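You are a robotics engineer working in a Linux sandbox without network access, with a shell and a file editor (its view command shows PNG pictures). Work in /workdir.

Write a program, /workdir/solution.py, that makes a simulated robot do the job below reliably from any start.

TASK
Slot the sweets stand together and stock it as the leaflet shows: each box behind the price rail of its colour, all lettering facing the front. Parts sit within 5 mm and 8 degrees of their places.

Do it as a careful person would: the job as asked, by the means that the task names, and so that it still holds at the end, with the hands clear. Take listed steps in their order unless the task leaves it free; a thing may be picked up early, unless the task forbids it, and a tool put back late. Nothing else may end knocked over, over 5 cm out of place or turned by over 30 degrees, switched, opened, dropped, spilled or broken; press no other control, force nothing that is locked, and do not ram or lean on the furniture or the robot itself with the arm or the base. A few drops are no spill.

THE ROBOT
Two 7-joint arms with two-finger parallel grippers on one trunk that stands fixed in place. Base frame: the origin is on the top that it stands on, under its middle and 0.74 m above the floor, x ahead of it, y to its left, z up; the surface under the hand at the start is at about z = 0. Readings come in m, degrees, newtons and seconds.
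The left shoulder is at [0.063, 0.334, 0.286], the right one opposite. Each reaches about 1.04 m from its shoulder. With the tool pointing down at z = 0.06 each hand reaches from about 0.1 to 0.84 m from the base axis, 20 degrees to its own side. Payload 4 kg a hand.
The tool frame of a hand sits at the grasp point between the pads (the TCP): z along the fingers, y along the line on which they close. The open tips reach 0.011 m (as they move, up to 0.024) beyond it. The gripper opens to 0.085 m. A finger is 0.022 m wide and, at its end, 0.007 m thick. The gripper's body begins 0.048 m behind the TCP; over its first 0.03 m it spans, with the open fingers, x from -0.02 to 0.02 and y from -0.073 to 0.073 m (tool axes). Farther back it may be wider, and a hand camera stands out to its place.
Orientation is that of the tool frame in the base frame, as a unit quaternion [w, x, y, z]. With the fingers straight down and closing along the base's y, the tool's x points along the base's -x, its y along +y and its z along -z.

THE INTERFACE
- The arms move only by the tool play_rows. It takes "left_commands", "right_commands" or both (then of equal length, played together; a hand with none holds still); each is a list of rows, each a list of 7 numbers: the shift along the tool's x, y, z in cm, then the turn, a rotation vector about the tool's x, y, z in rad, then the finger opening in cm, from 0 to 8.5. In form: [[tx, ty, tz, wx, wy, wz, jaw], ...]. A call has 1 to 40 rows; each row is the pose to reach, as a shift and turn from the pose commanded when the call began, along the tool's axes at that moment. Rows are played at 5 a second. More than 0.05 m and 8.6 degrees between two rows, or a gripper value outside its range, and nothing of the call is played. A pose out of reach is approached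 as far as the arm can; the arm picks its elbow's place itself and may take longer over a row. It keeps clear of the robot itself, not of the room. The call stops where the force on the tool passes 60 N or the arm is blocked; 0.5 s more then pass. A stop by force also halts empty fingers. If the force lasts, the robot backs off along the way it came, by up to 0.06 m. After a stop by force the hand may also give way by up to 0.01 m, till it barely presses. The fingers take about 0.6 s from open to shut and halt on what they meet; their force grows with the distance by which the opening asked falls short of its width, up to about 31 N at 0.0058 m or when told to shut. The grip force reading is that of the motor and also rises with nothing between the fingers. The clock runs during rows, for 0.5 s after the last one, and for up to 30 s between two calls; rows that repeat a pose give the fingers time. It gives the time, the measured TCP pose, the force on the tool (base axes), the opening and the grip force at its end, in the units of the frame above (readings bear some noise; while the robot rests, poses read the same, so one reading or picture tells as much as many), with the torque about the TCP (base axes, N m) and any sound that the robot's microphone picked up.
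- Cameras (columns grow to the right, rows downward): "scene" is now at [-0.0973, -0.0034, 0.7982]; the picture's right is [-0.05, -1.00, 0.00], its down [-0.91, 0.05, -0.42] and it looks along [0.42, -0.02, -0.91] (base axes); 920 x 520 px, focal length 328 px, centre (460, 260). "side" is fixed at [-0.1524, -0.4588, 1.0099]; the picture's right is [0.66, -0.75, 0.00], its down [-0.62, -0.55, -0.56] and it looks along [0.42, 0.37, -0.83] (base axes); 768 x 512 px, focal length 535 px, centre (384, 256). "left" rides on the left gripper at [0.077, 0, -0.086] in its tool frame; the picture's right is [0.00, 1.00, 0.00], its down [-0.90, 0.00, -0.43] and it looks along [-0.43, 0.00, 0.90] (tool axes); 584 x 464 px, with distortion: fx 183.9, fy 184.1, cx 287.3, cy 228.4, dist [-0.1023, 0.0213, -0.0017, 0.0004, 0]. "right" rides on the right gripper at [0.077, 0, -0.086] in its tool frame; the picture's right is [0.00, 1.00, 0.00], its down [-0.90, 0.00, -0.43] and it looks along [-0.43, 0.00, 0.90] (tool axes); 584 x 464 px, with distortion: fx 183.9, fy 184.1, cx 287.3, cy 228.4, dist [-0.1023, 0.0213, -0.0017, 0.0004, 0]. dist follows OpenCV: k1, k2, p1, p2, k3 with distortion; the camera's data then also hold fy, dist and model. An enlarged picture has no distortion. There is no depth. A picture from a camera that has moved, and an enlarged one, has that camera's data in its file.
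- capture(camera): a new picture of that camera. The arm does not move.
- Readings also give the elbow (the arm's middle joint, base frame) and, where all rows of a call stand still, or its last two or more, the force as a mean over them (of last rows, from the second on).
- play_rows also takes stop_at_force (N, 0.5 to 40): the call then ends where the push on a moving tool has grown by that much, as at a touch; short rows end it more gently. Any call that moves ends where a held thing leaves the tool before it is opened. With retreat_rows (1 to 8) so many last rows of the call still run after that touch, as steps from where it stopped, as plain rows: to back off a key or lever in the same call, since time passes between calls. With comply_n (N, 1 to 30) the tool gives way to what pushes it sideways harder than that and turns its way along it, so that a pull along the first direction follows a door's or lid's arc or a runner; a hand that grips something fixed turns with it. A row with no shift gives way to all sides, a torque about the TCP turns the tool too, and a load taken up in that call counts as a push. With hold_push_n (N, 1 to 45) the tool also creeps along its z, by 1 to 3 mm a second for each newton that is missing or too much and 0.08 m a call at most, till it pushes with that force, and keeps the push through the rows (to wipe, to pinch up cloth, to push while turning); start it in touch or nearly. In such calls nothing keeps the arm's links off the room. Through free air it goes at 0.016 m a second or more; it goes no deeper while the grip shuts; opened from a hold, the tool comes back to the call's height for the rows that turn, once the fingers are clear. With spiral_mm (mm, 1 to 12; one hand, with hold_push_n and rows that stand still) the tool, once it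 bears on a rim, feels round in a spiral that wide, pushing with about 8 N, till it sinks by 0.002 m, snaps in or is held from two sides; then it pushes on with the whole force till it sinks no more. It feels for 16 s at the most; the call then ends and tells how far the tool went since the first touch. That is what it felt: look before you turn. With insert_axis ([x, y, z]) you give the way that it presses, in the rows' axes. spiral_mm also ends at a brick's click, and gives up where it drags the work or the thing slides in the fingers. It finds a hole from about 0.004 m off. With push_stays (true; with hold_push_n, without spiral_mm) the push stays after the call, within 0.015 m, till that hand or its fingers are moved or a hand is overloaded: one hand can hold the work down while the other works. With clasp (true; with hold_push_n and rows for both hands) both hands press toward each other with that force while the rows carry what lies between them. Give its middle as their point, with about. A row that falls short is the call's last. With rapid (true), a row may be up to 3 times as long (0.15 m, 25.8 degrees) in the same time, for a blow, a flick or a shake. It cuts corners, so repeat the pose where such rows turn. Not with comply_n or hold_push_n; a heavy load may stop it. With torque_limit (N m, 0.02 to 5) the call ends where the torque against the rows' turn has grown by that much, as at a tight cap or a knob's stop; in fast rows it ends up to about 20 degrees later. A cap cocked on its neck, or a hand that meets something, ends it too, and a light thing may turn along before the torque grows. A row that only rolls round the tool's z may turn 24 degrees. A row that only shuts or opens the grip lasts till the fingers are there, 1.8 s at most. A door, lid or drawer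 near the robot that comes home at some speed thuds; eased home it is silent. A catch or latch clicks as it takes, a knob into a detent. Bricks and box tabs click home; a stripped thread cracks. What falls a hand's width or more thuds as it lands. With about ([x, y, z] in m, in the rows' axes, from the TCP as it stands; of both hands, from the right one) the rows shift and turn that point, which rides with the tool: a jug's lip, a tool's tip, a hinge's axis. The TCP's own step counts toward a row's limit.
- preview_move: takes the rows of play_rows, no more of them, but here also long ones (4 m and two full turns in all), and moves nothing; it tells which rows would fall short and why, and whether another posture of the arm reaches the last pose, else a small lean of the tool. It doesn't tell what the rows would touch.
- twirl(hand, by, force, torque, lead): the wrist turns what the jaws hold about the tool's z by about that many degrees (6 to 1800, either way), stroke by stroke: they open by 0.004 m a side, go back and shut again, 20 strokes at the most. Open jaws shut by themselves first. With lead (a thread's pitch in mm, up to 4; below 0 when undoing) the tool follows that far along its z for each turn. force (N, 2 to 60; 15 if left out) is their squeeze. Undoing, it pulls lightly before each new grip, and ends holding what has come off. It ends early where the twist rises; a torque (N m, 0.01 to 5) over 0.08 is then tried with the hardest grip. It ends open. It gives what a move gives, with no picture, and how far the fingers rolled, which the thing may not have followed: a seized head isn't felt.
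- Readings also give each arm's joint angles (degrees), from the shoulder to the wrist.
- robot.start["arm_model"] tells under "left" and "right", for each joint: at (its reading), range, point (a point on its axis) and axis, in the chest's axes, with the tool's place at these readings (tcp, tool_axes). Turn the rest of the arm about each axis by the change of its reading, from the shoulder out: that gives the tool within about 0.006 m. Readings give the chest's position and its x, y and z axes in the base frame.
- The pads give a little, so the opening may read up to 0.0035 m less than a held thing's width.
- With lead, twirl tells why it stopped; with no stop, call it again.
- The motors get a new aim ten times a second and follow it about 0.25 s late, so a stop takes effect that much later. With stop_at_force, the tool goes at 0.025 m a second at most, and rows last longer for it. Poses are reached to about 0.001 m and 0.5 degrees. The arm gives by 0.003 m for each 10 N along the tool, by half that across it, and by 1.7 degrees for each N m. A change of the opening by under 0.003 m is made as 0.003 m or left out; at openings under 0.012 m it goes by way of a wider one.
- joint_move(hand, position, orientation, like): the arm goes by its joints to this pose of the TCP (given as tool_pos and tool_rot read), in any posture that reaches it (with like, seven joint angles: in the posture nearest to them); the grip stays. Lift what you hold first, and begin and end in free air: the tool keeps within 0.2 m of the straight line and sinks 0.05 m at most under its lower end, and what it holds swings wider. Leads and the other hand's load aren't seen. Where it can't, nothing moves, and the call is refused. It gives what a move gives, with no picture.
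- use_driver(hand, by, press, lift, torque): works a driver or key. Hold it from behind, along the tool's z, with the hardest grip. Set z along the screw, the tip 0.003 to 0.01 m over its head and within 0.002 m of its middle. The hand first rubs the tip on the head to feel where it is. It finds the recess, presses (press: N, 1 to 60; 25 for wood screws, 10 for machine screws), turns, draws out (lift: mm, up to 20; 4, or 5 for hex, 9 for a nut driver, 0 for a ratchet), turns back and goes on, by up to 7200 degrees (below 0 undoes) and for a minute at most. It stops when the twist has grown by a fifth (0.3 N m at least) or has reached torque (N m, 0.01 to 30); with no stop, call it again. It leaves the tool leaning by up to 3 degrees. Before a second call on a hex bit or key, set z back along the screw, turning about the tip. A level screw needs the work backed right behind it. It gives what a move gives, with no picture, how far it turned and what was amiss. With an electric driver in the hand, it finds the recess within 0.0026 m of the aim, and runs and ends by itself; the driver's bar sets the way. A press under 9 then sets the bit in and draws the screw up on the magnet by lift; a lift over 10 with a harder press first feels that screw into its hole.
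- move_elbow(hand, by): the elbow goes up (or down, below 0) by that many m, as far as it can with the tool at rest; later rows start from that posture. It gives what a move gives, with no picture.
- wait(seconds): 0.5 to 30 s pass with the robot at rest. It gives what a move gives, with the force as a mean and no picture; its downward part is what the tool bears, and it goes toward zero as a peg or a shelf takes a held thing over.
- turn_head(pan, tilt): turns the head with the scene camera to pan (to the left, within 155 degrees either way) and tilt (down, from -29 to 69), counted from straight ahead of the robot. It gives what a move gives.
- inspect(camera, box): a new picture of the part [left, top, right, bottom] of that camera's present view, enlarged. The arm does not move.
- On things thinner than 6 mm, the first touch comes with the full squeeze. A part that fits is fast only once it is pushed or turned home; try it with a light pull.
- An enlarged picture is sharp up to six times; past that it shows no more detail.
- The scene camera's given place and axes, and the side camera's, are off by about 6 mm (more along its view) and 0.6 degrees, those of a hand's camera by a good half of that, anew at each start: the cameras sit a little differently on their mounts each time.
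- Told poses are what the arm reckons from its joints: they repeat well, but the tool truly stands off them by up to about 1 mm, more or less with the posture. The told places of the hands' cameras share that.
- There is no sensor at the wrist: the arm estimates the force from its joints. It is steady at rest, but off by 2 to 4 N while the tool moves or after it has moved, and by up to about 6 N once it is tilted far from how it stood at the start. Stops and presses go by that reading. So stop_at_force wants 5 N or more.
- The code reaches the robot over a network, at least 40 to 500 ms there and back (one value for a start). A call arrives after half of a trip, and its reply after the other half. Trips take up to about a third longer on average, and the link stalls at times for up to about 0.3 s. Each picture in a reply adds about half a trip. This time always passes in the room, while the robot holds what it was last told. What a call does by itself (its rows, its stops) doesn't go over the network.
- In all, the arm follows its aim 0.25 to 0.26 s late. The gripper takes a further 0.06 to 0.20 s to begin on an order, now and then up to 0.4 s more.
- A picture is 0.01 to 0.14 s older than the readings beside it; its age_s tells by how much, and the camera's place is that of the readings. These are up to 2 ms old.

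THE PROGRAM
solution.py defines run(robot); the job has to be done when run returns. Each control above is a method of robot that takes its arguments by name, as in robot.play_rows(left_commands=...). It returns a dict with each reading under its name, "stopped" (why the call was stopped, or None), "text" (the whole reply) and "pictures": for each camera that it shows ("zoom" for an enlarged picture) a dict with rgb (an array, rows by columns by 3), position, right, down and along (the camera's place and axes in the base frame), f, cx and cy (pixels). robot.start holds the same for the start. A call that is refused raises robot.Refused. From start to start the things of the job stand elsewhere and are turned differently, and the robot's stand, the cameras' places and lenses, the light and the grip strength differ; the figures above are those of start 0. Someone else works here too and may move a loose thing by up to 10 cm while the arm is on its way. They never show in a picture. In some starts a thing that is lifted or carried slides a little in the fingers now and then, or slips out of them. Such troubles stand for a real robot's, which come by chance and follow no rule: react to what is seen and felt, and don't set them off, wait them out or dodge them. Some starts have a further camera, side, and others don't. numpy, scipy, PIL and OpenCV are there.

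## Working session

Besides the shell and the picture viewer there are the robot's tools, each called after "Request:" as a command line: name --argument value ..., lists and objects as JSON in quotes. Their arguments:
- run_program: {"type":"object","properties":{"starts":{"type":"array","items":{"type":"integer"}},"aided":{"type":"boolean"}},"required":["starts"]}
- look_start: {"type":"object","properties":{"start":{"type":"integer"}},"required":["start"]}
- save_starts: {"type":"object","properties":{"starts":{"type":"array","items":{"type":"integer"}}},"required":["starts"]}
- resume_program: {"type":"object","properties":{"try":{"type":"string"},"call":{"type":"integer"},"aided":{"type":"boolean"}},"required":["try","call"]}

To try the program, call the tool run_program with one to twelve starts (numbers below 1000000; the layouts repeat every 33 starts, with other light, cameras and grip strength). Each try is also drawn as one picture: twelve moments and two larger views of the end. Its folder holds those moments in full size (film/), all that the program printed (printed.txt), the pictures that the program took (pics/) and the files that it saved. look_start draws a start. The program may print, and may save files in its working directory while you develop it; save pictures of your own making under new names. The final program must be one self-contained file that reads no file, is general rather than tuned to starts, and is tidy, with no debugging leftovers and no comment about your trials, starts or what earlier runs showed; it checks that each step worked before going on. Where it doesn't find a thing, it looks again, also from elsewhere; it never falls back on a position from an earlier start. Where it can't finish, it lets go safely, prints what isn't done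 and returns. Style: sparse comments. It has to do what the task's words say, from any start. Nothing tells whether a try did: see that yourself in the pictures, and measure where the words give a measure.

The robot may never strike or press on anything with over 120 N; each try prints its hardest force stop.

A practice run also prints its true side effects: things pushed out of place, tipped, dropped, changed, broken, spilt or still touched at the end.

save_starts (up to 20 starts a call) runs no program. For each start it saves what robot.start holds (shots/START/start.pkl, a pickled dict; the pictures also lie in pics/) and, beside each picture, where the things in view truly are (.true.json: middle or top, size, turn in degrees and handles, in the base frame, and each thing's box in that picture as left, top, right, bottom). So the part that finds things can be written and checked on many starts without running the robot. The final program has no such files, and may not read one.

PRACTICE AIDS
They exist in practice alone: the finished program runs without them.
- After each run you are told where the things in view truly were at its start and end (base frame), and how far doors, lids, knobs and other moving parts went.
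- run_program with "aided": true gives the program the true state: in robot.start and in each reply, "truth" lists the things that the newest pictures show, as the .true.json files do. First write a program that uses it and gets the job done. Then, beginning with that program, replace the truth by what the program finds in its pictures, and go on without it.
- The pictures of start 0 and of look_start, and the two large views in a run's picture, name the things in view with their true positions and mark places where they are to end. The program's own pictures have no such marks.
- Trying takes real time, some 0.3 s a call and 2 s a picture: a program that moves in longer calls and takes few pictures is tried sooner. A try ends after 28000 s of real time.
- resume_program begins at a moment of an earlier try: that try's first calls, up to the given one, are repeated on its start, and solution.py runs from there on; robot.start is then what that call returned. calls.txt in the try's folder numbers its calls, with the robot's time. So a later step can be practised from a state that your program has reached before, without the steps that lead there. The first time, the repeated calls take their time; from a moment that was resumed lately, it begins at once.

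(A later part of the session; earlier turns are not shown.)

```bash
cd /workdir && cat src/p3_robot.py src/p4_plan.py src/p9_run.py src/dev.py
```

```text
# ---------------------------------------------------------------- the robot

class Setback(Exception):
    """A step went wrong, and may be tried anew."""


class Dropped(Setback):
    pass


class Arm:
    def __init__(self, start, name):
        self.name, self.kin = name, Kinematics(start, name)
        self.read(start)
        self.aim, self.jaw = self.T, min(85., self.width)
        self.held = self.grip = None

    def read(self, reply):
        w, x, y, z = reply[f'{self.name}_tool_rot']
        self.T = pose(1000 * np.array(reply[f'{self.name}_tool_pos']), Rotation.from_quat((x, y, z, w)).as_matrix())
        self.q = np.array(reply[f'{self.name}_joint angles'])
        self.width = 1000 * reply[f'{self.name}_grip_width']
        self.force = np.array(reply[f'{self.name}_ft_force'])

    def hand(self):
        return hand_solid(self.width).at(self.T)

    def rest(self, lean=25):
        """A posture that keeps the arm up and out of the way."""
        return np.array([0, -lean, 0, 45 + lean, 0, 105, 90 * np.sign(self.q[6] or 1)])


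class Body:
    def __init__(self, robot):
        self.robot = robot
        start = robot.start
        self.arms = [Arm(start, name) for name in HANDS]
        self.cameras = {name: Camera(start['pictures'][name]) for name in ('scene', *HANDS)}
        self.head = told_pose(start['pictures']['scene'])
        self.mounts = {a.name: inv(a.T) @ told_pose(start['pictures'][a.name]) for a in self.arms}

    def other(self, arm):
        return self.arms[arm is self.arms[0]]

    def call(self, name, **arguments):
        try:
            reply = getattr(self.robot, name)(**arguments)
        except self.robot.Refused as refusal:
            raise Setback(f'{name} was refused: {refusal}')
        if 'left_tool_pos' in reply:
            for arm in self.arms:
                arm.read(reply)
                if arm.held:
                    arm.held.T = arm.T @ arm.grip
        return reply

    def rows(self, arm, poses, jaw):
        steps = [untwist(inv(arm.aim) @ T) for T in poses]
        return {f'{arm.name}_commands': [[*map(float, v[:3] / 10), *map(float, np.radians(v[3:])), float(jaw) / 10]
                                         for v in steps]}

    def line(self, A, B, step):
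        v = untwist(inv(A) @ B)
        tilt = norm(v[3:5])
        n = int(np.ceil(max(1, norm(v[:3]) / step, norm(v[3:]) / (20 if tilt < .01 and norm(v[:3]) < .01 else 8))))
        return list(A @ twist(np.outer(np.arange(1, n + 1) / n, v)))

    def play(self, arm, poses, jaw=None, **options):
        """Moves through the poses; tells whether it got to the last."""
        jaw = arm.jaw if jaw is None else jaw
        for i in range(0, len(poses), 40):
            batch, before = poses[i:i + 40], arm.aim
            reply = self.call('play_rows', **self.rows(arm, batch, jaw), **options)
            arm.aim, arm.jaw = batch[-1], jaw
            if reply['stopped'] or apart(arm.T, arm.aim)[0] > 8:
                path = [T for A, B in zip([before] + batch, batch) for T in self.line(A, B, .3)]
                arm.aim = min(path, key=lambda T: sum(apart(T, arm.T)))
                self.check_hold(arm, reply)
                return False
            if 'hold_push_n' in options:
                arm.aim = arm.T
            self.check_hold(arm, reply)
        return True

    def check_hold(self, arm, reply):
        if arm.held and arm.width < arm.held_width - 1.8:
            part, arm.held = arm.held, None
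            raise Dropped(f'the {part} slipped out of the fingers')

    def move(self, arm, T, step=40., **options):
        return self.play(arm, self.line(arm.aim, T, step), **options)

    def reaches(self, arm, T):
        reply = self.call('preview_move', **self.rows(arm, self.line(arm.aim, T, 30), arm.jaw))
        return not reply.get(f'{arm.name} hand would fall short')

    def set_jaw(self, arm, jaw):
        self.play(arm, [arm.aim], jaw=jaw)

    def swing(self, arm, q):
        T = arm.kin.forward(q)[0][0]
        x, y, z, w = Rotation.from_matrix(T[:3, :3]).as_quat()
        reply = self.call('joint_move', hand=arm.name, position=[float(v) / 1000 for v in T[:3, 3]],
                          orientation=[float(v) for v in (w, x, y, z)], like=[float(v) for v in q])
        arrived = not reply['stopped'] and apart(arm.T, T)[0] < 8
        arm.aim = T if arrived else arm.T
        self.check_hold(arm, reply)
        if not arrived:
            raise Setback(f'the {arm.name} arm was stopped on its way')

    def face_table(self):
        self.call('turn_head', pan=0, tilt=66)
        self.head = told_pose(self.call('capture', camera='scene')['pictures']['scene'])

    def blockers(self):
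        return (Solid.join(arm.hand() for arm in self.arms),
                np.vstack([MAST[:-4]] + [arm.kin.spheres(arm.q)[0] for arm in self.arms]))

    def camera_pose(self, name):
        return self.head if name == 'scene' else self.arms[HANDS.index(name)].T @ self.mounts[name]

    def look(self, name, P):
        """An enlarged picture of the points P."""
        camera = self.cameras[name]
        box = camera.frame(apply(inv(self.camera_pose(name) @ camera.offset), P))
        picture = self.call('inspect', camera=name, box=box)['pictures']['zoom']
        if name in HANDS:
            arm = self.arms[HANDS.index(name)]
            arm.T = pose(arm.T[:3, 3], (told_pose(picture) @ inv(self.mounts[name]))[:3, :3])
            if arm.held:
                arm.held.T = arm.T @ arm.grip
        return View(picture, camera, *self.blockers())
# ---------------------------------------------------------------- planning

HOVER = 60.
TILTS = ((0, 0.), (15, 2.), (-15, 2.), (30, 5.), (-30, 5.), (45, 10.), (-45, 10.))


def along_y(offsets, heights):
    return [((0, y, z), abs(y) / 12 + 2 * i) for y in offsets for i, z in enumerate(heights)]


# For each kind: the closing axis, the width there, openings to come with, the one to leave with, fingertip spots.
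HOLDS = {
    'side': [(Y, 8, (24,), 22, [((34, 0, 78), 0), ((29, 0, 76), 1), ((40, 0, 80), 1), ((-12, 0, 46), 8)], 0)],
    'shelf': [(X, 56, (70, 64), 66, along_y((0, 18, -18, 36, -36, 54, -54, 70, -70), (2.5,)), 0)],
    'header': [(X, 5, (22,), 18, along_y((0, 30, -30, 60, -60), (38,)), 0)],
    'rail': [(X, 4, (20, 14), 13, along_y((0, 20, -20, 40, -40, 60, -60, 72, -72), (12,)), 0)],
    'box': [(Y, 40, (54, 47), 48, along_y((0,), (34, 42)), 0), (X, 30, (44, 37), 37, along_y((0,), (36, 44)), 6)],
}


class Grasp:
    """A pose of the tool in a part's frame."""

    def __init__(self, G, width, openings, release, cost):
        self.G, self.width, self.openings, self.release, self.cost = G, width, openings, release, cost


def grasps(kind):
    out = []
    for axis, width, openings, release, spots, extra in HOLDS[kind]:
        for (spot, price), (tilt, toll), sign in itertools.product(spots, TILTS, (1, -1)):
            R = np.array([np.cross(sign * axis, -Z), sign * axis, -Z]).T
            lift = 9 * np.sin(np.radians(abs(tilt))) if kind in ('shelf', 'rail') else 0
            G = shift(*spot) @ shift(z=lift) @ turn(axis, tilt) @ pose(R=R) @ shift(z=-tip_reach(width))
            out.append(Grasp(G, width, openings, release, extra + price + toll))
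    return sorted(out, key=lambda g: g.cost)


GRASPS = {kind: grasps(kind) for kind in HOLDS}


class Room:
    """What an arm has to keep clear of."""

    def __init__(self, solid, spheres, clutter, right_limit):
        self.solid, self.spheres, self.clutter, self.right_limit = solid, spheres, clutter, right_limit

    def hand_gap(self, hand, enough=8.):
        gap = min(hand.gap(self.solid, enough), hand.gap_to_spheres(self.spheres) - 8, hand.corners()[:, 2].min() + 3)
        near = self.clutter[norm(self.clutter[:, :2] - hand.c[:, :2].mean(0), axis=1) < 150]
        return min(gap, hand.distance(near).min(initial=np.inf))

    def arm_gap(self, arm, q):
        S = arm.kin.spheres(q)
        moving, outer = S[:, 10:].reshape(-1, 4), S[:, 22:].reshape(-1, 4)
        return min(self.solid.gap_to_spheres(moving), sphere_gap(moving, self.spheres), sphere_gap(outer, S[0, :9]),
                   (moving[:, 1] - moving[:, 3]).min() - self.right_limit, (moving[:, 2] - moving[:, 3]).min())


def own_gap(arm, q, hand):
    return hand.gap_to_spheres(arm.kin.spheres(q)[0, :9])


def stances(arm, room, T, up, width):
    """Postures that hover over the tool pose T and can come straight down to it, with their costs."""
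    if not 245 < norm(apply(T, (0, 0, -309)) - arm.kin.points[1]) < 728:
        return []
    high = arm.kin.postures(pose(HOVER * up) @ T)
    if not len(high) or own_gap(arm, high[0], hand_solid(width).at([T, pose(HOVER * up) @ T])) < 14:
        return []
    low, ok = arm.kin.solve(T, high)
    margin = np.minimum(arm.kin.margin(high), arm.kin.margin(low))
    out = []
    for a, b, spare in zip(high[ok], low[ok], margin[ok]):
        gap = room.arm_gap(arm, [a, b]) if spare > 4 else 0
        if gap > 12:
            out.append((max(0, 22 - spare) / 2 + abs(a[2]) / 25 + max(0, 45 - gap) / 6 + max(0, 18 - abs(b[5])) / 3, a))
    return out


def travel(a, b):
    return abs(a - b).max() / 50


class Plan:
    def __init__(self, cost, part, arm, grasp, opening, pick, goal, lean, place):
        self.part = part
        self.cost, self.arm, self.grasp, self.opening, self.pick = cost, arm, grasp, opening, pick
        self.goal, self.lean, self.place = goal, lean, place


def crowding(gap):
    return 1.5 * max(0, 6 - gap)


def pick_gap(room, part, grasp, opening):
    T = part.T @ grasp.G
    up = upward(part)
    way = [pose(h * up) @ T for h in (0, 25, HOVER)]
    hand = hand_solid(opening).at(way)
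    if hand.gap(part.solid(), 3.) < 2.9:
        return 0
    return room.hand_gap(Solid.join([hand, hand_solid(grasp.width).at(T)]))


def place_gap(room, T, grasp):
    way = [shift(z=h) @ T for h in (0, 25, HOVER)]
    return room.hand_gap(Solid.join([hand_solid(grasp.release).at(way), hand_solid(grasp.width).at(T)]))


def upward(part):
    R = part.T[:3, :3]
    i = abs(R[2]).argmax()
    return R[:, i] * np.sign(R[2, i])


def best_place(arm, room, goals, grasp, G, q):
    """The cheapest of the goals for a part that is held so, as cost, goal, lean and posture."""
    options = []
    for goal, leans in goals:
        for lean in leans:
            T = goal @ turn(Y, -lean) @ G
            gap = place_gap(room, T, grasp)
            if gap > 2.5:
                options += [(crowding(gap) + cost + min(travel(a, b) + c for c, a in q), goal, lean, b)
                            for cost, b in stances(arm, room, T, Z, grasp.release)]
                break
    return min(options, key=lambda o: o[0], default=None)


def best_plan(part, goals, rooms, tolls, banned=()):
    """The cheapest way for one of the arms to take the part to one of the goals."""
    best, found = None, 0
    for grasp in GRASPS[part.kind]:
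        if best and (grasp.cost + 2 > best.cost or found > 8):
            break
        for arm, room in rooms.items():
            T = part.T @ grasp.G
            if (arm, grasp) in banned or not 245 < norm(apply(T, (0, 0, -309)) - arm.kin.points[1]) < 728:
                continue
            gap, opening = max((min(pick_gap(room, part, grasp, w), 6) - 1.5 * i, w)
                               for i, w in enumerate(grasp.openings))
            if gap < (2. if opening == grasp.openings[0] else .5):
                continue
            picks = [(c + travel(arm.q, q) / 2, q) for c, q in stances(arm, room, T, upward(part), opening)]
            place = best_place(arm, room, goals, grasp, grasp.G, picks) if picks else None
            if place:
                found += 1
                cost = grasp.cost + crowding(gap) + place[0] + tolls[arm]
                if not best or cost < best.cost:
                    pick = min(picks, key=lambda p: p[0] + travel(p[1], place[3]))[1]
                    best = Plan(cost, part, arm, grasp, opening, pick, *place[1:])
    return best


def sweep_gap(arm, room, q):
    T = arm.kin.forward(q)[0]
    load = [hand_solid(max(arm.width, arm.jaw))] + ([arm.held.shape.solid.at(arm.grip)] if arm.held else [])
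    hand = Solid.join(load).at(T)
    return min(hand.gap(room.solid, 30.), hand.gap_to_spheres(room.spheres) - 5, hand.corners()[:, 2].min() - 12,
               own_gap(arm, q[0], hand), hand.corners()[:, 1].min() - room.right_limit, room.arm_gap(arm, q))


def free_swing(arm, room, a, b):
    q = np.linspace(a, b, int(abs(a - b).max() / 3) + 2)
    return sweep_gap(arm, room, q) >= min(22, sweep_gap(arm, room, q[[0, -1]]) - 2)


def legs(arm, a, b):
    """The swing from a to b, cut so that the tool keeps near a straight line on each leg."""
    P = arm.kin.forward(np.linspace(a, b, 13))[0][:, :3, 3]
    stray = norm(P - np.linspace(P[0], P[-1], 13), axis=1).max()
    if stray < 140 and P[:, 2].min() > min(P[0, 2], P[-1, 2]) - 30:
        return [b]
    return legs(arm, a, (a + b) / 2) + legs(arm, (a + b) / 2, b)


def glide(arm, room, postures):
    """Rows that follow the swing through the postures, if the arm would keep a fit posture on them."""
    stops = [arm.q, *postures]
    q = np.vstack([np.linspace(a, b, int(abs(a - b).max() * 2) + 2) for a, b in zip(stops, stops[1:])])
    T = arm.kin.forward(q)[0]
    turns = Rotation.from_matrix(T[:-1, :3, :3].transpose(0, 2, 1) @ T[1:, :3, :3]).magnitude()
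    done = np.cumsum(np.r_[0, np.maximum(norm(np.diff(T[:, :3, 3], axis=0), axis=1) / 40, np.degrees(turns) / 7.2)])
    n = int(np.ceil(done[-1]))
    picks = np.searchsorted(done, done[-1] * (np.arange(n) + .5) / n).tolist() + [len(q) - 1]
    way = [arm.q]
    for i in picks:
        nearest, ok = arm.kin.solve(T[i], way[-1])
        if not ok[0]:
            return None
        way.append(nearest[0])
    way = np.array(way)
    if abs(way[-1] - q[-1]).max() < 22 and arm.kin.margin(way).min() > 12 and abs(np.diff(way, axis=0)).max() < 16 \
            and room.arm_gap(arm, way) > 35:
        return list(T[picks])
    return None


def route(arm, room, goal):
    """How far to rise first, the postures to swing through, and how far to sink at the end."""
    def raised(q):
        out, T = [(0, q)], arm.kin.forward(q)[0][0]
        for h in (50, 100, 160, 230, 300):
            higher, ok = arm.kin.solve(shift(z=h) @ T, out[-1][1])
            pair = np.linspace(out[-1][1], higher[0], 4)
            if not ok[0] or arm.kin.margin(higher)[0] < 5 or \
                    sweep_gap(arm, room, pair) < min(8, sweep_gap(arm, room, pair[:1]) - 1):
                break
            out.append((h, higher[0]))
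        return out

    if free_swing(arm, room, arm.q, goal):
        return 0, legs(arm, arm.q, goal), 0
    pairs = sorted(itertools.product(raised(arm.q), raised(goal)), key=lambda p: p[0][0] + p[1][0])
    for (rise, a), (sink, b) in pairs:
        if free_swing(arm, room, a, b):
            return rise, legs(arm, a, b), sink
    for attempt in range(120):
        (rise, a), (sink, b) = pairs[-1 - RANDOM.integers(min(len(pairs), 8))]
        mix = RANDOM.uniform(size=7)
        via = a * mix + b * (1 - mix) + RANDOM.uniform(size=7) * (0, -30, 0, -25, 0, 25, 0)
        if arm.kin.margin(via)[0] > 5 and sweep_gap(arm, room, via[None]) > 25 \
                and free_swing(arm, room, a, via) and free_swing(arm, room, via, b):
            return rise, legs(arm, a, via) + legs(arm, via, b), sink
    raise Setback(f'no free way for the {arm.name} arm')
def run(robot):
    job = Job(robot)
    job.survey()
    for seat in job.seats:
        job.place(seat, job.fetch(seat))
import pickle, time, traceback, sys, base64, zlib, io
np.set_printoptions(suppress=True, precision=2, linewidth=220)
_LOG = open('log.txt', 'w'); _N = [0, 0, 0.]; _T0 = time.time()
def note(*a):
    print('[%d %.0fs %.0fs]' % (_N[0], _N[2], time.time() - _T0), *a, file=_LOG, flush=True)
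def keep(tag, view, parts, info=None, job=None):
    im = np.clip(view.rgb[..., ::-1] * 105, 0, 255).astype(np.uint8)
    for p in parts:
        o = Outline(view, p, job.scenery(p) if job else Solid.of())
        if not len(o.points): continue
        off, clear = o.match(1.); near = (abs(off) < max(1., .7 * view.scale(p.centre()))) & (clear > .25)
        for uv, k in zip(view.project(o.world()), near):
            cv2.circle(im, tuple(np.int32(uv * 16)), 16, (255, 255, 0) if k else (255, 0, 255), -1, cv2.LINE_AA, 4)
    _N[1] += 1
    cv2.imwrite('k%03d_%03d_%s.jpg' % (_N[1], _N[0], tag.replace(' ', '_')), im)
    if isinstance(info, list) and info and isinstance(info[0], tuple) and isinstance(info[0][0], Part): info = [np.round(r[1:], 2) for r in info]
    note('keep', _N[1], tag, np.round(info, 2) if isinstance(info, tuple) else info)
class _Rec:
    def __init__(s, robot):
        s.r = robot; s.start = robot.start; s.Refused = robot.Refused; s.f = open('replies.pkl', 'wb'); s.dump('start', {}, s.start)
    def dump(s, name, k, r):
        r = dict(r)
        if 'pictures' in r: r['pictures'] = {c: {a: b for a, b in p.items() if a != 'rgb'} for c, p in r['pictures'].items()}
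        pickle.dump((name, k, r), s.f); s.f.flush()
    def __getattr__(s, name):
        def f(**k):
            try: r = getattr(s.r, name)(**k)
            except s.Refused as e:
                note('REFUSED', name, e); s.dump(name, k, {'refused': str(e)}); raise
            _N[0] += 1; _N[2] = r.get('t', _N[2]); s.dump(name, k, r)
            if r.get('stopped'): note('  stop:', name, r['stopped'][:150])
            t = r.get('text', '')
            if 'sound' in t or 'heard' in t: note('  text:', [l for l in t.splitlines() if 'sound' in l or 'heard' in l])
            return r
        return f
_run = run
def run(robot):
    try: _run(_Rec(robot))
    except BaseException:
        note(traceback.format_exc()); print(traceback.format_exc()[-600:])
    note('end'); print('sim %.0f s, real %.0f s, cpu %.0f' % (_N[2], time.time() - _T0, time.process_time()))
```

```bash
cd /workdir && cat src/p5_job.py; cat ed.py; cat replay.py; cat tr.py; cat t_stock.py; cat lastrun.sh
```

```text
# ---------------------------------------------------------------- the job

RACK_TOP, RACK_PITCH = 16., 44.
RACK_LEVEL = Solid.of((-2000, 2000, -2000, 2000, 0, RACK_TOP))
KIT = [('header', 'yellow', 1), *[('rail', c, 1) for c in ROW_COLOURS], ('side', 'tan', 2), ('shelf', 'white', 3),
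       *[('box', c, 3) for c in ROW_COLOURS]]
# Likely errors along and about a part's axes: where it lies, in the fingers, and on its seat.
LYING = {'side': (6, 5, 1, 1.5, .4, 2), 'shelf': (5, 6, 5, 3, 8, 2.5), 'header': (5, 8, 1, .4, 2, 2),
         'rail': (6, 10, 1, .4, 3, 2.5), 'box': (8, 8, .8, .3, .3, 8)}
SEATED = {'side': (.5, .5, .15, .7, .08, .25), 'shelf': (.6, .6, .3, .15, .25, .3), 'header': (.6, .6, .3, .15, 1, .3),
          'rail': (.4, .5, .3, .2, 2, .25), 'box': (.8, .8, .3, .4, .4, 1.5)}


FIT = {'side': (.8, .4), 'shelf': (.9, .45), 'header': (.9, .7), 'rail': (.35, .5), 'box': (.7, .7)}


class Seat:
    """A place in the stand: it rests on supports, and the part enters it by depth."""

    def __init__(self, name, kind, colour, supports, spot, depth):
        self.name, self.kind, self.colour = name, kind, colour
        self.supports, self.spot, self.depth = supports, np.array(spot, float), depth
        self.part = None

    def goal(self):
        frames = [s.part.T for s in self.supports]
        if len(frames) == 1:
            return frames[0] @ shift(*self.spot)
        left, right = (apply(T, self.spot + (0, 0, self.depth)) for T in frames)
        y = unit(left - right)
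        x = unit(np.cross(y, Z))
        return pose((left + right) / 2, np.array([x, y, np.cross(x, y)]).T) @ shift(z=-self.depth)

    def goals(self):
        leans = (0, 2.5, 4, 5) if self.kind == 'rail' else (0,)
        return [(self.goal() @ turn(Z, a), leans) for a in ((0, 180) if self.kind == 'box' else (0,))]

    def error(self, T):
        """How the pose T is off the seat."""
        return min((untwist(inv(goal) @ T) for goal, _ in self.goals()), key=lambda v: abs(v[5]))


def leaflet(base):
    """The seats in the order of the leaflet's steps."""
    foot = Seat('base', 'base', 'yellow', [], (0, 0, 0), 0)
    foot.part = base
    sides = [Seat(f'{name} side', 'side', 'tan', [foot], (0, y, BASE_TOP - SLOT_DEPTH), SLOT_DEPTH)
             for name, y in zip(HANDS, (SIDE_Y, -SIDE_Y))]
    shelves = [Seat(f'{name} shelf', 'shelf', 'white', sides, (x, 0, z), TAB_HEIGHT)
               for name, x, z in zip(('lowest', 'middle', 'top'), STEP_X, STEP_Z)]
    header = Seat('header', 'header', 'yellow', sides, (POST_X, 0, HEADER_FOOT), 15.)
    rows = list(zip(ROW_COLOURS, shelves))[::-1]
    rails = [Seat(f'{colour} rail', 'rail', colour, [shelf], (GROOVE_X, 0, SHELF_TOP - GROOVE_DEPTH), GROOVE_DEPTH)
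             for colour, shelf in rows]
    boxes = [Seat(f'{name} {colour} box', 'box', colour, [shelf], (POCKET_X, y, SHELF_TOP - POCKET_DEPTH), POCKET_DEPTH)
             for colour, shelf in rows for name, y in (('left', POCKET_PITCH), ('middle', 0), ('right', -POCKET_PITCH))]
    return sides + shelves + [header] + rails + boxes


def patch(centre, x, y, z=(0, 60)):
    return np.array(list(itertools.product((-x, 0, x), (-y, 0, y), z))) + (*centre[:2], 0)


class Job:
    def __init__(self, robot):
        self.body = Body(robot)
        self.base = self.rack = None
        self.parts, self.seats = [], []
        self.clutter = np.zeros((0, 3))

    # ------------------------------------------------------------ what is known

    def stand(self):
        return [self.base] + [p for p in self.parts if p.seat]

    def loose(self):
        held = [arm.held for arm in self.body.arms]
        return [p for p in self.parts if not p.seat and p not in held]

    def scenery(self, *without):
        solids = [p.solid() for p in [self.base] + self.parts if p not in without]
        if self.rack is not None:
            solids.append(Solid.of((-155, 101, -126, 126, 0, RACK_TOP)).at(self.rack))
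        return Solid.join(solids)

    def backdrop(self):
        """Behind the work stand the leaflet, a carton and the wall: room that the arms keep out of."""
        x, y = self.base.T[:2, 3]
        shelves = [p.solid().corners()[:, 0].max() + 10 for p in self.loose() if p.kind == 'shelf']
        board = Solid.of((0, 150, 0, 640, 0, 320)).at(shift(max([x + 80] + shelves), y, 0) @ turn(Y, 17))
        return Solid.join([board, Solid.of((x + 115, x + 370, y - 600, y - 220, 0, 175),
                                           (x + 350, x + 500, y - 900, y + 900, 0, 1200))])

    def room(self, arm, *without, other=None):
        mate = self.body.other(arm)
        q = mate.q if other is None else other
        T = mate.kin.forward(q)[0]
        solids = [hand_solid(mate.width).at(T)] + ([mate.held.shape.solid.at(T @ mate.grip)] if mate.held else [])
        if self.base:
            solids += [self.scenery(arm.held, mate.held, *without), self.backdrop()]
        limit = min(self.base.T[1, 3] - 625, -440) if self.base else -np.inf
        return Room(Solid.join(solids), np.vstack([MAST, mate.kin.spheres(q)[0]]), self.clutter, limit)

    # ------------------------------------------------------------ getting about

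    def go(self, arm, q):
        body, room = self.body, self.room(arm)
        if abs(arm.q - q).max() < 22 and sum(apart(arm.T, arm.kin.forward(q)[0][0])) < 4:
            return
        rise, postures, sink = route(arm, room, q)
        if rise and not body.move(arm, shift(z=rise) @ arm.aim, 30):
            raise Setback('the way up is blocked')
        rows = glide(arm, room, postures)
        note('route', arm.name, rise, len(postures), sink, np.round(q), 'rows %d' % len(rows) if rows else 'joints')  #D
        if not rows:
            for posture in postures:
                body.swing(arm, posture)
        elif not body.play(arm, rows):
            raise Setback('the way is blocked')
        if sink and not body.move(arm, shift(z=-sink) @ arm.aim, 25):
            raise Setback('the way down is blocked')

    def rest(self, arm, lean=25):
        self.go(arm, arm.rest(lean))

    def viewpoint(self, arm, P, distance, aside=0., roll=None):
        """A posture from which the arm's camera shows the points P."""
        target, room = P.mean(0), self.room(arm)
        out = unit((target - arm.kin.points[1]) * (1, 1, 0))
        hand, options = hand_solid(arm.width), []
        for i, lean in enumerate((.15, .45, .8, -.3, -.7)):
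            z = unit(lean * out + aside * np.cross(Z, out) - Z)
            x = unit(np.cross(np.cross(z, out), z))
            for a in range(0, 360, 30):
                T = pose(target - distance * z, np.array([x, np.cross(z, x), z]).T) @ turn(Z, a) @ shift(-60, 0, 86)
                eye = (T @ self.body.mounts[arm.name])[:3, 3]
                for q in arm.kin.postures(T)[:3]:
                    if arm.kin.margin(q)[0] > 10 and sweep_gap(arm, room, q[None]) > 28:
                        blocked = np.mean(spheres_hide(np.vstack([room.spheres, arm.kin.spheres(q)[0]]), eye, P)
                                          | hand.at(T).hides(eye, P))
                        wish = travel(arm.q, q) + (0 if roll is None else abs(q[6] - roll) / 15)
                        options.append((i + 12 * blocked + abs(q[2]) / 40 + wish, q))
            if options and min(o[0] for o in options) < i + 5:
                break
        if not options:
            raise Setback(f'the {arm.name} hand has no view of that place')
        return min(options, key=lambda o: o[0])[1]

    def peer(self, arm, P, distance, **wishes):
        self.rest(self.body.other(arm))
        self.go(arm, self.viewpoint(arm, P, distance, **wishes))
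        return self.body.look(arm.name, P)

    # ------------------------------------------------------------ finding things

    def find_base(self):
        body = self.body
        for name in ('scene', *HANDS):
            view = body.look(name, patch((380, 0), 260, 480))
            found = detect(view, 'base', 'yellow', (50, 800, -600, 600), Solid.of(), None, 2)
            keep('base', view, [r[0] for r in found], found)  #D
            for part, share, amount in sorted(found, key=lambda r: -r[2]):
                if share > .5 and amount > 70:
                    return part
        raise Setback('the base is not in sight')

    def register(self, view, spread=(3, 3, 3, .3, .3, .3)):
        """Corrects a view's pose by the stand."""
        parts = [p for p in self.stand() if p.kind in ('base', 'side', 'shelf')]
        outlines = [Outline(view, p, self.scenery(p)) for p in parts]
        before = self.base.T
        search(outlines, Freedom(parts, spread, before), spread)
        back = before @ inv(self.base.T)
        for member in parts + [view]:
            member.T = back @ member.T
        refine([Outline(view, p, self.scenery(p)) for p in parts], [Freedom([view], spread)])
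        return agreement([Outline(view, p, self.scenery(p)) for p in parts])

    def calibrate(self, arm):
        """Finds how the hand's camera sits, from three views of the base."""
        x, y = self.base.T[:2, 3]
        P = apply(self.base.T, patch((0, 0), 135, 145, (0, BASE_TOP)))
        told, seen = [], []
        for aside, roll in ((.3, 85), (0, 0), (-.3, -85))[::int(np.sign(arm.q[6] or 1))]:
            view = self.peer(arm, P, 310, aside=aside, roll=roll)
            for base, *_ in detect(view, 'base', 'yellow', (x - 250, x + 250, y - 250, y + 250), Solid.of(), None, 1):
                share, amount = locate(base, view, Solid.of(), (2, 2, 4, .6, .6, .4), (4, 4, 8, 1.5, 1.5, 1))
                keep('calibration', view, [base], (share, amount))  #D
                if share > .62 and apart(base.T, self.base.T)[1] < 10:
                    told.append(view.told)
                    seen.append(inv(view.T) @ base.T)
        if len(seen) < 3:
            raise Setback(f'the {arm.name} camera does not show the base well')
        self.body.cameras[arm.name].offset, self.base.T = hand_eye(told, seen, self.base.T)
        note('calibration', arm.name, untwist(self.body.cameras[arm.name].offset), untwist(self.base.T), [untwist(inv(self.base.T) @ A @ self.body.cameras[arm.name].offset @ B) for A, B in zip(told, seen)])  #D

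    def sightings(self, view, kind, colour, count):
        x, y = self.base.T[:2, 3]
        known = [self.base] + self.parts
        scenery = Solid.join([p.solid() for p in known] + [RACK_LEVEL] * (kind in ('header', 'rail', 'side')))
        if kind == 'side':
            slots = () if self.rack is None else (self.rack @ shift(RACK_PITCH * i, 0, 6) for i in (1, 2))
            return [settle(kind, colour, T @ turn(Z, a), view, scenery) for T in slots for a in (-90, 90)]
        ignored = Solid.join(p.solid() for p in known if p.colour == colour or (p.kind, colour) == ('header', 'red'))
        return detect(view, kind, colour, (-160, x + 150, y - 640, y + 640), scenery, ignored, count + 1)

    def take_stock(self, views):
        """Adds the parts that the views show and that are not known yet; tells which kinds are still lacking."""
        lacking = []
        for kind, colour, count in KIT:
            count -= sum((p.kind, p.colour) == (kind, colour) for p in self.parts)
            found = [(amount * share ** 2 * min(view.scale(part.centre()), 1.2), part)
                     for view in (views if count else ())
                     for part, share, amount in self.sightings(view, kind, colour, count)
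                     if share > .5 and amount > .12 * len(part.shape.points)]
            for merit, part in sorted(found, key=lambda r: -r[0]):
                if count and part.solid().gap(Solid.join(p.solid() for p in [self.base] + self.parts)) > -3.:
                    self.parts.append(part)
                    note('found', part, np.round(untwist(part.T), 1), round(merit))  #D
                    count -= 1
                    if kind == 'header' and self.rack is None:
                        self.rack = flat(*part.T[:2, 3], 0, heading(part.T))
            lacking += [(kind, colour)] * count
        for v in views: keep('stock', v, self.parts, lacking, self)  #D
        return lacking

    def scene_views(self):
        for arm in self.body.arms:
            self.rest(arm)
        x, y = self.base.T[:2, 3]
        views = [self.body.look('scene', patch((x - 150, y + side * 260), 300, 400)) for side in (1, -1)]
        for view in views:
            result = self.register(view, (14, 14, 8, .6, .6, 1.5))
            note('scene', result, untwist(inv(view.told) @ view.T))  #D
        self.body.cameras['scene'].offset = inv(views[0].told) @ views[0].T
        return views

    def survey(self):
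        body = self.body
        for arm in sorted(body.arms, key=lambda a: -a.T[2, 3]):
            self.rest(arm)
        body.face_table()
        self.base = self.find_base()
        self.seats = leaflet(self.base)
        views = []
        for arm, side in zip(body.arms, (1, -1)):
            self.calibrate(arm)
            x, y = self.base.T[:2, 3]
            views.append(self.peer(arm, patch((x - 150, y + side * 330), 200, 260), 450))
        lacking = self.take_stock(self.scene_views() + views)
        note('lacking', lacking)  #D
        self.clutter = np.vstack([self.timber(view) for view in views])

    def timber(self, view):
        """Points of the wooden frame that the shelves lie on."""
        shelves = Solid.join(p.solid() for p in self.loose() if p.kind == 'shelf')
        if not len(shelves.c):
            return np.zeros((0, 3))
        (x0, y0, _), (x1, y1, _) = shelves.corners().min(0) - 40, shelves.corners().max(0) + 40
        wood = view.from_above(view.tone('tan') * view.open_mask(self.scenery()), 11, (x0, x1, y0, y1), 3.) > .22
        i, j = np.nonzero(cv2.morphologyEx(np.uint8(wood), cv2.MORPH_OPEN, np.ones((2, 2), np.uint8), anchor=(0, 0)))
        P = np.c_[x0 + 3. * i, y0 + 3. * j, np.full(len(i), 9.)]
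        return P[shelves.distance(P).min(0) < 40]

    # ------------------------------------------------------------ taking a part

    def shown(self, name, P):
        """Those of the points that the robot doesn't hide from the camera."""
        hands, arms = self.body.blockers()
        eye = self.body.camera_pose(name)[:3, 3]
        seen = ~(hands.hides(eye, P) | spheres_hide(arms, eye, P))
        return P[seen] if seen.sum() > 3 else P

    def track(self, part, view):
        before = part.T
        share, amount = locate(part, view, self.scenery(part), LYING[part.kind])
        note('  track', part, np.round((share, amount), 2), untwist(inv(before) @ part.T))  #D
        if share < .5:
            part.T = before
        return share >= .5

    def plan(self, seat, banned):
        parts = [p for p in self.loose() if (p.kind, p.colour) == (seat.kind, seat.colour)]
        arms = self.body.arms
        tolls = {arm: 3. * (self.body.other(arm).T[2, 3] < 500) for arm in arms}
        for lean in (25, 55):
            plans = [best_plan(part, seat.goals(), {a: self.room(a, part, other=self.body.other(a).rest(lean))
                                                    for a in arms}, tolls, banned) for part in parts]
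            if any(plans):
                return min(filter(None, plans), key=lambda p: p.cost), lean
        raise Setback(f'no way to bring a {seat.colour} {seat.kind} to its place')

    def fetch(self, seat):
        body, banned = self.body, set()
        for _ in range(6):
            plan, lean = self.plan(seat, banned)
            arm, part, grasp = plan.arm, plan.part, plan.grasp
            note('plan', seat.name, arm.name, 'cost %.1f' % plan.cost, 'at', np.round(untwist(part.T)), 'G', np.round(grasp.G[:3, 3]), np.round(grasp.G[:3, 2], 2), np.round(grasp.G[:3, 0], 1), plan.opening, plan.lean, lean)  #D
            self.rest(body.other(arm), lean)
            body.set_jaw(arm, plan.opening)
            self.go(arm, plan.pick)
            expected = part.T
            near = [p for p in self.loose() if p is not part and p.solid().gap(part.solid(), 70.) < 70]
            view = body.look(arm.name, self.shown(arm.name, np.vstack(
                [apply(part.T, part.shape.points), patch((part.T @ grasp.G)[:3, 3], 70, 70)])))
            found = self.track(part, view)
            for other in near:
                if len(Outline(view, other, self.scenery(other)).points) > .15 * len(other.shape.points):
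                    self.track(other, view)
            keep('pick', view, [part] + near, None, self)  #D
            if not found:
                raise Setback(f'the {part} is not where it was')
            moved, turned = apart(expected, part.T)
            if moved > 20 or turned > 15 or pick_gap(self.room(arm, part), part, grasp, plan.opening) < 1.5:
                continue
            if not body.reaches(arm, part.T @ grasp.G):
                banned.add((arm, grasp))
                continue
            self.take(arm, part, grasp)
            return plan
        raise Setback(f'no hold on a {seat.colour} {seat.kind}')

    def take(self, arm, part, grasp):
        body, T, up = self.body, part.T @ grasp.G, upward(part)
        body.move(arm, pose(48 * up) @ T)
        body.move(arm, T, 5., stop_at_force=9)
        note('  at grasp', untwist(inv(T) @ arm.T), arm.force)  #D
        if (arm.T - T)[:3, 3] @ up > 3:
            body.move(arm, pose(HOVER * up) @ T)
            raise Setback(f'the fingers met something on their way to the {part}')
        body.set_jaw(arm, grasp.width - 3.2 if part.kind == 'box' else 0)
        note('  gripped', round(arm.width, 1), arm.force, untwist(inv(T) @ arm.T))  #D
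        if not -2.5 < arm.width - grasp.width < 2:
            body.set_jaw(arm, grasp.openings[-1])
            body.move(arm, pose(HOVER * up) @ T)
            raise Setback(f'the fingers did not close on the {part}')
        off = untwist(inv(arm.T) @ T)
        arm.held, arm.held_width = part, arm.width
        arm.grip = twist(off * (1, 0, 1, 0, 1, 0)) @ inv(grasp.G)
        body.play(arm, [pose(h * up) @ arm.aim for h in (3, 9, 18, 32, 48, HOVER)])

    # ------------------------------------------------------------ putting it in its place

    def witness(self, arm, P):
        """A second view of the points, from the head or from the other hand."""
        names = ('scene', self.body.other(arm).name)
        scenery = self.scenery(arm.held)

        def worth(name):
            hands, arms = self.body.blockers()
            T = self.body.camera_pose(name)
            inside = unit(apply(inv(T), P))[:, 2] > .65
            return np.mean(inside & ~Solid.join([hands, scenery]).hides(T[:3, 3], P) & ~spheres_hide(arms, T[:3, 3], P))
        name = max(names, key=worth)
        if worth(name) < .15:
            return []
        view = self.body.look(name, np.vstack([P, self.base.solid().corners()]))
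        share, amount = self.register(view, (4, 4, 4, .3, .3, .4))
        note('  witness', name, np.round((worth(name), share, amount), 2))  #D
        return [view] if share > .45 and amount > 40 else []

    def sight(self, arm, seat, part, first):
        """Measures the part, held or let go, together with the stand."""
        own = apply(part.T, part.shape.points)
        around = apply(seat.goal(), part.shape.solid.grown(14).corners())
        near = [apply(s.part.T, s.part.shape.points) for s in seat.supports]
        view = self.body.look(arm.name, self.shown(arm.name, np.vstack([own, around, *near])))
        stand = [p for p in self.stand() if p is not part]
        firm = [p for p in stand if p.kind in ('base', 'side', 'shelf')]
        whole = Freedom(stand + [part] * (arm.held is None), (2, 2, 1.5, .15, .15, .3), self.base.T)
        before = {p: p.T for p in stand + [part]}  #D
        if first:
            search([Outline(view, p, self.scenery(p)) for p in firm], whole, (4, 4, 2.5, .2, .2, .6), (1.5, .8))
            refine([Outline(view, p, self.scenery(p)) for p in firm], [whole])
        views = [view] + (self.witness(arm, own) if first and part.kind in ('side', 'header', 'rail') else [])
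        if arm.held:
            play = Freedom([part], (2, .5, 2.5, .5, 1.5, .4) if first else (.5, .2, .5, .2, .4, .15),
                           arm.T @ shift(z=12))
            spread = (5, 1.2, 7, .8, 4, .7)
        else:
            play = Freedom([part], np.multiply(SEATED[part.kind], (2, 2, 6, 3, 2, 2)))
            spread = 2 * play.sigma
        search([Outline(v, part, self.scenery(part)) for v in views], play, spread, (1.5, .9, .5))
        freedoms = [whole, play] + [Freedom([v], (3, 3, 3, .2, .2, .2)) for v in views[1:]]
        freedoms += [Freedom([s.part], SEATED[s.kind]) for s in seat.supports if s.kind != 'base']
        for reaches in ((1.5, 1.), (.7, .5)):
            refine([Outline(v, p, self.scenery(p)) for v in views for p in firm + [part]], freedoms, reaches)
        if arm.held:
            arm.grip = inv(arm.T) @ part.T
        share = agreement([Outline(v, part, self.scenery(part)) for v in views])[0]
        note('  sight', 'whole', whole.v, 'play', play.v, 'supports', [f.v for f in freedoms[1 + len(views):]], 'error', seat.error(part.T))  #D
        for v in views: keep('sight', v, firm + [part], (*agreement([Outline(v, part, self.scenery(part))]), *agreement([Outline(v, p, self.scenery(p)) for p in firm])), self)  #D
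        return share

    def align(self, arm, target):
        """Brings the held part's foot over its seat, by the arm's own readings."""
        part = arm.held
        foot = part.shape.solid.corners()
        foot = foot[foot[:, 2] < 1]
        self.body.move(arm, target @ inv(arm.grip), 20)
        for _ in range(4):
            off = abs(apply(inv(target) @ part.T, foot) - foot)[:, :2].max(0)
            note('    align', untwist(inv(target) @ part.T), off)  #D
            if (off < FIT[part.kind]).all():
                return
            v = untwist(inv(part.T) @ target) * (.8, .8, .6, .3, .3, .8)
            self.body.move(arm, part.T @ twist(v) @ inv(part.T) @ arm.aim)

    def insert(self, arm, seat, lean):
        body, part = self.body, arm.held
        for attempt in range(7):
            goal = min((g for g, _ in seat.goals()), key=lambda g: apart(g, part.T)[1]) @ turn(Y, -lean)
            mouth = shift(z=seat.depth + 3) @ goal
            if attempt == 0:
                body.move(arm, shift(z=(part.T - goal)[2, 3]) @ goal @ inv(arm.grip))
                body.move(arm, mouth @ inv(arm.grip), 15)
                self.sight(arm, seat, part, False)  #D
                goal = min((g for g, _ in seat.goals()), key=lambda g: apart(g, part.T)[1]) @ turn(Y, -lean)  #D
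                mouth = shift(z=seat.depth + 3) @ goal  #D
            self.align(arm, mouth)
            for force in (6, 12):
                body.move(arm, shift(z=-seat.error(part.T)[2] - 3.5) @ arm.aim, 1.6, stop_at_force=force)
                note('  pushed', seat.error(part.T), arm.force, untwist(inv(arm.aim) @ arm.T))  #D
                high = seat.error(part.T)[2]
                if high < 1.5 or high > seat.depth - 3:
                    break
            if high < 2.5:
                return
            self.sight(arm, seat, part, False)  #D
            body.move(arm, shift(z=seat.depth + 4 - high) @ arm.aim)
            self.sight(arm, seat, part, True)
        raise Setback(f'the {seat.name} does not go in')

    def place(self, seat, plan):
        body, arm, part = self.body, plan.arm, plan.part
        hover = plan.goal @ shift(-18 * (part.kind == 'shelf'), 0, HOVER) @ turn(Y, -plan.lean) @ inv(arm.grip)
        self.go(arm, arm.kin.solve(hover, plan.place)[0][0])
        self.sight(arm, seat, part, True)
        self.insert(arm, seat, plan.lean)
        arm.held = None
        body.set_jaw(arm, plan.grasp.release)
        body.play(arm, [shift(z=h) @ arm.aim for h in (6, 18, 38, HOVER)])
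        part.seat, seat.part = seat, part
        part.T = min((g for g, _ in seat.goals()), key=lambda g: apart(g, part.T)[1])
        self.sight(arm, seat, part, True)
        note('PLACED', seat.name, seat.error(part.T))  #D


def hand_eye(told, seen, rough):
    """The camera's offset and the base's pose that best explain how the base was seen from the told poses."""
    def errors(v):
        base = rough @ twist(v[6:])
        rows = [untwist(inv(base) @ A @ twist(v[:6]) @ B) / (.4, .4, .5, .1, .1, .08) for A, B in zip(told, seen)]
        return np.r_[np.ravel(rows), v[:6] / (4, 4, 4, .5, .5, .5), base[2, 3] / .5, base[2, :2] / .001]

    v = np.zeros(12)
    for _ in range(4):
        e = errors(v)
        J = np.array([errors(v + d) - e for d in 1e-3 * np.eye(12)]).T / 1e-3
        v -= np.linalg.lstsq(J, e, rcond=None)[0]
    return twist(v[:6]), rough @ twist(v[6:])
def edit(path,*pairs):
    s=open(path).read()
    for a,b in zip(pairs[::2],pairs[1::2]):
        if isinstance(a,tuple):
            assert s.count(a[0])==1,(a[0],s.count(a[0])); i=s.index(a[0]); j=s.index(a[1],i+1) if a[1] else len(s); s=s[:i]+b+s[j:]
        else:
            assert s.count(a)==1,(a,s.count(a)); s=s.replace(a,b)
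    open(path,'w').write(s)
"""python3 replay.py runs/NNN_startS [maxcall]: runs the present code against the recorded replies, in out/"""
import sys,os,pickle,glob,cv2,shutil,types
sys.path.insert(0,'/workdir')
import build
class Diverged(BaseException): pass
def records(d):
    f=open(d+'/replies.pkl','rb'); out=[]
    while True:
        try: out.append(pickle.load(f))
        except EOFError: break
    pics=sorted(p for p in glob.glob(d+'/pics/*.png'))
    for name,k,r in out:
        for c,p in r.get('pictures',{}).items():
            m=[x for x in pics if x.endswith('_'+c+'.png')]
            if m: p['file']=m[0]; pics.remove(m[0])
    return out
def load(r):
    r=dict(r)
    if 'pictures' in r: r['pictures']={c:dict(p,rgb=cv2.imread(p['file'])[...,::-1].copy()) for c,p in r['pictures'].items() if 'file' in p}
    return r
class Replay:
    class Refused(Exception): pass
    def __init__(s,d,limit=1e9):
        s.rec=records(os.path.abspath(d)); s.start=load(s.rec[0][2]); s.i=0; s.limit=limit
    def __getattr__(s,name):
        def f(**k):
            s.i+=1
            # moves that the new code leaves out or adds are passed over
            while name in('inspect','capture') and s.i<len(s.rec) and s.rec[s.i][0] not in('inspect','capture') and LOOSE: s.i+=1
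            if s.i>=len(s.rec) or s.i>s.limit: raise Diverged('end of record')
            if s.rec[s.i][0]!=name: raise Diverged(f'{s.i}: {name} but recorded {s.rec[s.i][0]}')
            r=s.rec[s.i][2]
            if 'refused' in r: raise s.Refused(r['refused'])
            return load(r)
        return f
LOOSE=False
def module(dev=True):
    m=types.ModuleType('solm'); src=build.source()+'\n\n'+(open('/workdir/src/dev.py').read() if dev else 'def note(*a): pass\ndef keep(*a,**k): pass\n')
    open('/tmp/solm.py','w').write(src); sys.modules['solm']=m; exec(compile(src,'/tmp/solm.py','exec'),m.__dict__); return m
def fresh():
    shutil.rmtree('/workdir/out',ignore_errors=True); os.makedirs('/workdir/out'); os.chdir('/workdir/out')
def views(m,d):
    """all enlarged pictures of a run as (call, camera name, View), and the Body"""
    R=Replay(d); body=m.Body(R); out=[]; n=0
    for name,k,r in R.rec[1:]:
        if 'refused' in r: continue
        n+=1
        if 'left_tool_pos' in r:
            for a in body.arms: a.read(r)
        if name=='inspect': out.append((n,k['camera'],m.View(load(r)['pictures']['zoom'],body.cameras[k['camera']],*body.blockers())))
    return out,body
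if __name__=='__main__':
    R=Replay(sys.argv[1],int(sys.argv[2]) if len(sys.argv)>2 else 1e9); fresh(); m=module(); m.run(R)
import json,glob,sys
def truth(s):
    out={}
    for f in glob.glob(f'shots/{s}/pics/*.true.json'):
        for t in json.load(open(f))['things']:
            out[(t['name'],tuple(t['centre']))]=t
    return sorted(out.values(),key=lambda t:(t['name'],t['centre']))
if __name__=='__main__':
    for s in sys.argv[1:]:
        print('--',s)
        for t in truth(s): print({k:v for k,v in t.items() if k not in('box','tilt')} if len(sys.argv)<3 else f"{t['name']:18s} {t['centre']} {t['yaw']} {t['foot_top_z']}")
import replay,sys,pickle,os,numpy as np
d=os.path.abspath(sys.argv[1]); replay.fresh(); m=replay.module()
V,body=replay.views(m,d)
job=m.Job(replay.Replay(d)); job.body=body
b=m.detect(V[0][2],'base','yellow',(50,800,-600,600),m.Solid.of(),None,1)[0][0]; job.base=b
for h in m.HANDS:
    told,seen=[],[]; x,y=b.T[:2,3]
    for n,c,v in [w for w in V if w[1]==h][:3]:
        base=m.detect(v,'base','yellow',(x-250,x+250,y-250,y+250),m.Solid.of(),None,1)[0][0]
        print(m.locate(base,v,m.Solid.of(),(2,2,4,.6,.6,.4),(4,4,8,1.5,1.5,1)))
        told.append(v.told); seen.append(m.inv(v.T)@base.T)
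    off,b.T=m.hand_eye(told,seen,b.T); print(m.untwist(off),m.untwist(b.T),[m.untwist(m.inv(b.T)@A@off@B) for A,B in zip(told,seen)])
    for n,c,v in V:
        if c==h: v.T=v.told@off
vs=[v for n,c,v in V if c=='scene'][1:3]
for v in vs: print(job.register(v,(14,14,8,.6,.6,1.5)))
vs+=[[w[2] for w in V if w[1]==h][3] for h in m.HANDS]
print(job.take_stock(vs)); print([len(job.timber(v)) for v in vs])
print(open('log.txt').read())
ls -d /workdir/runs/* | tail -1
```

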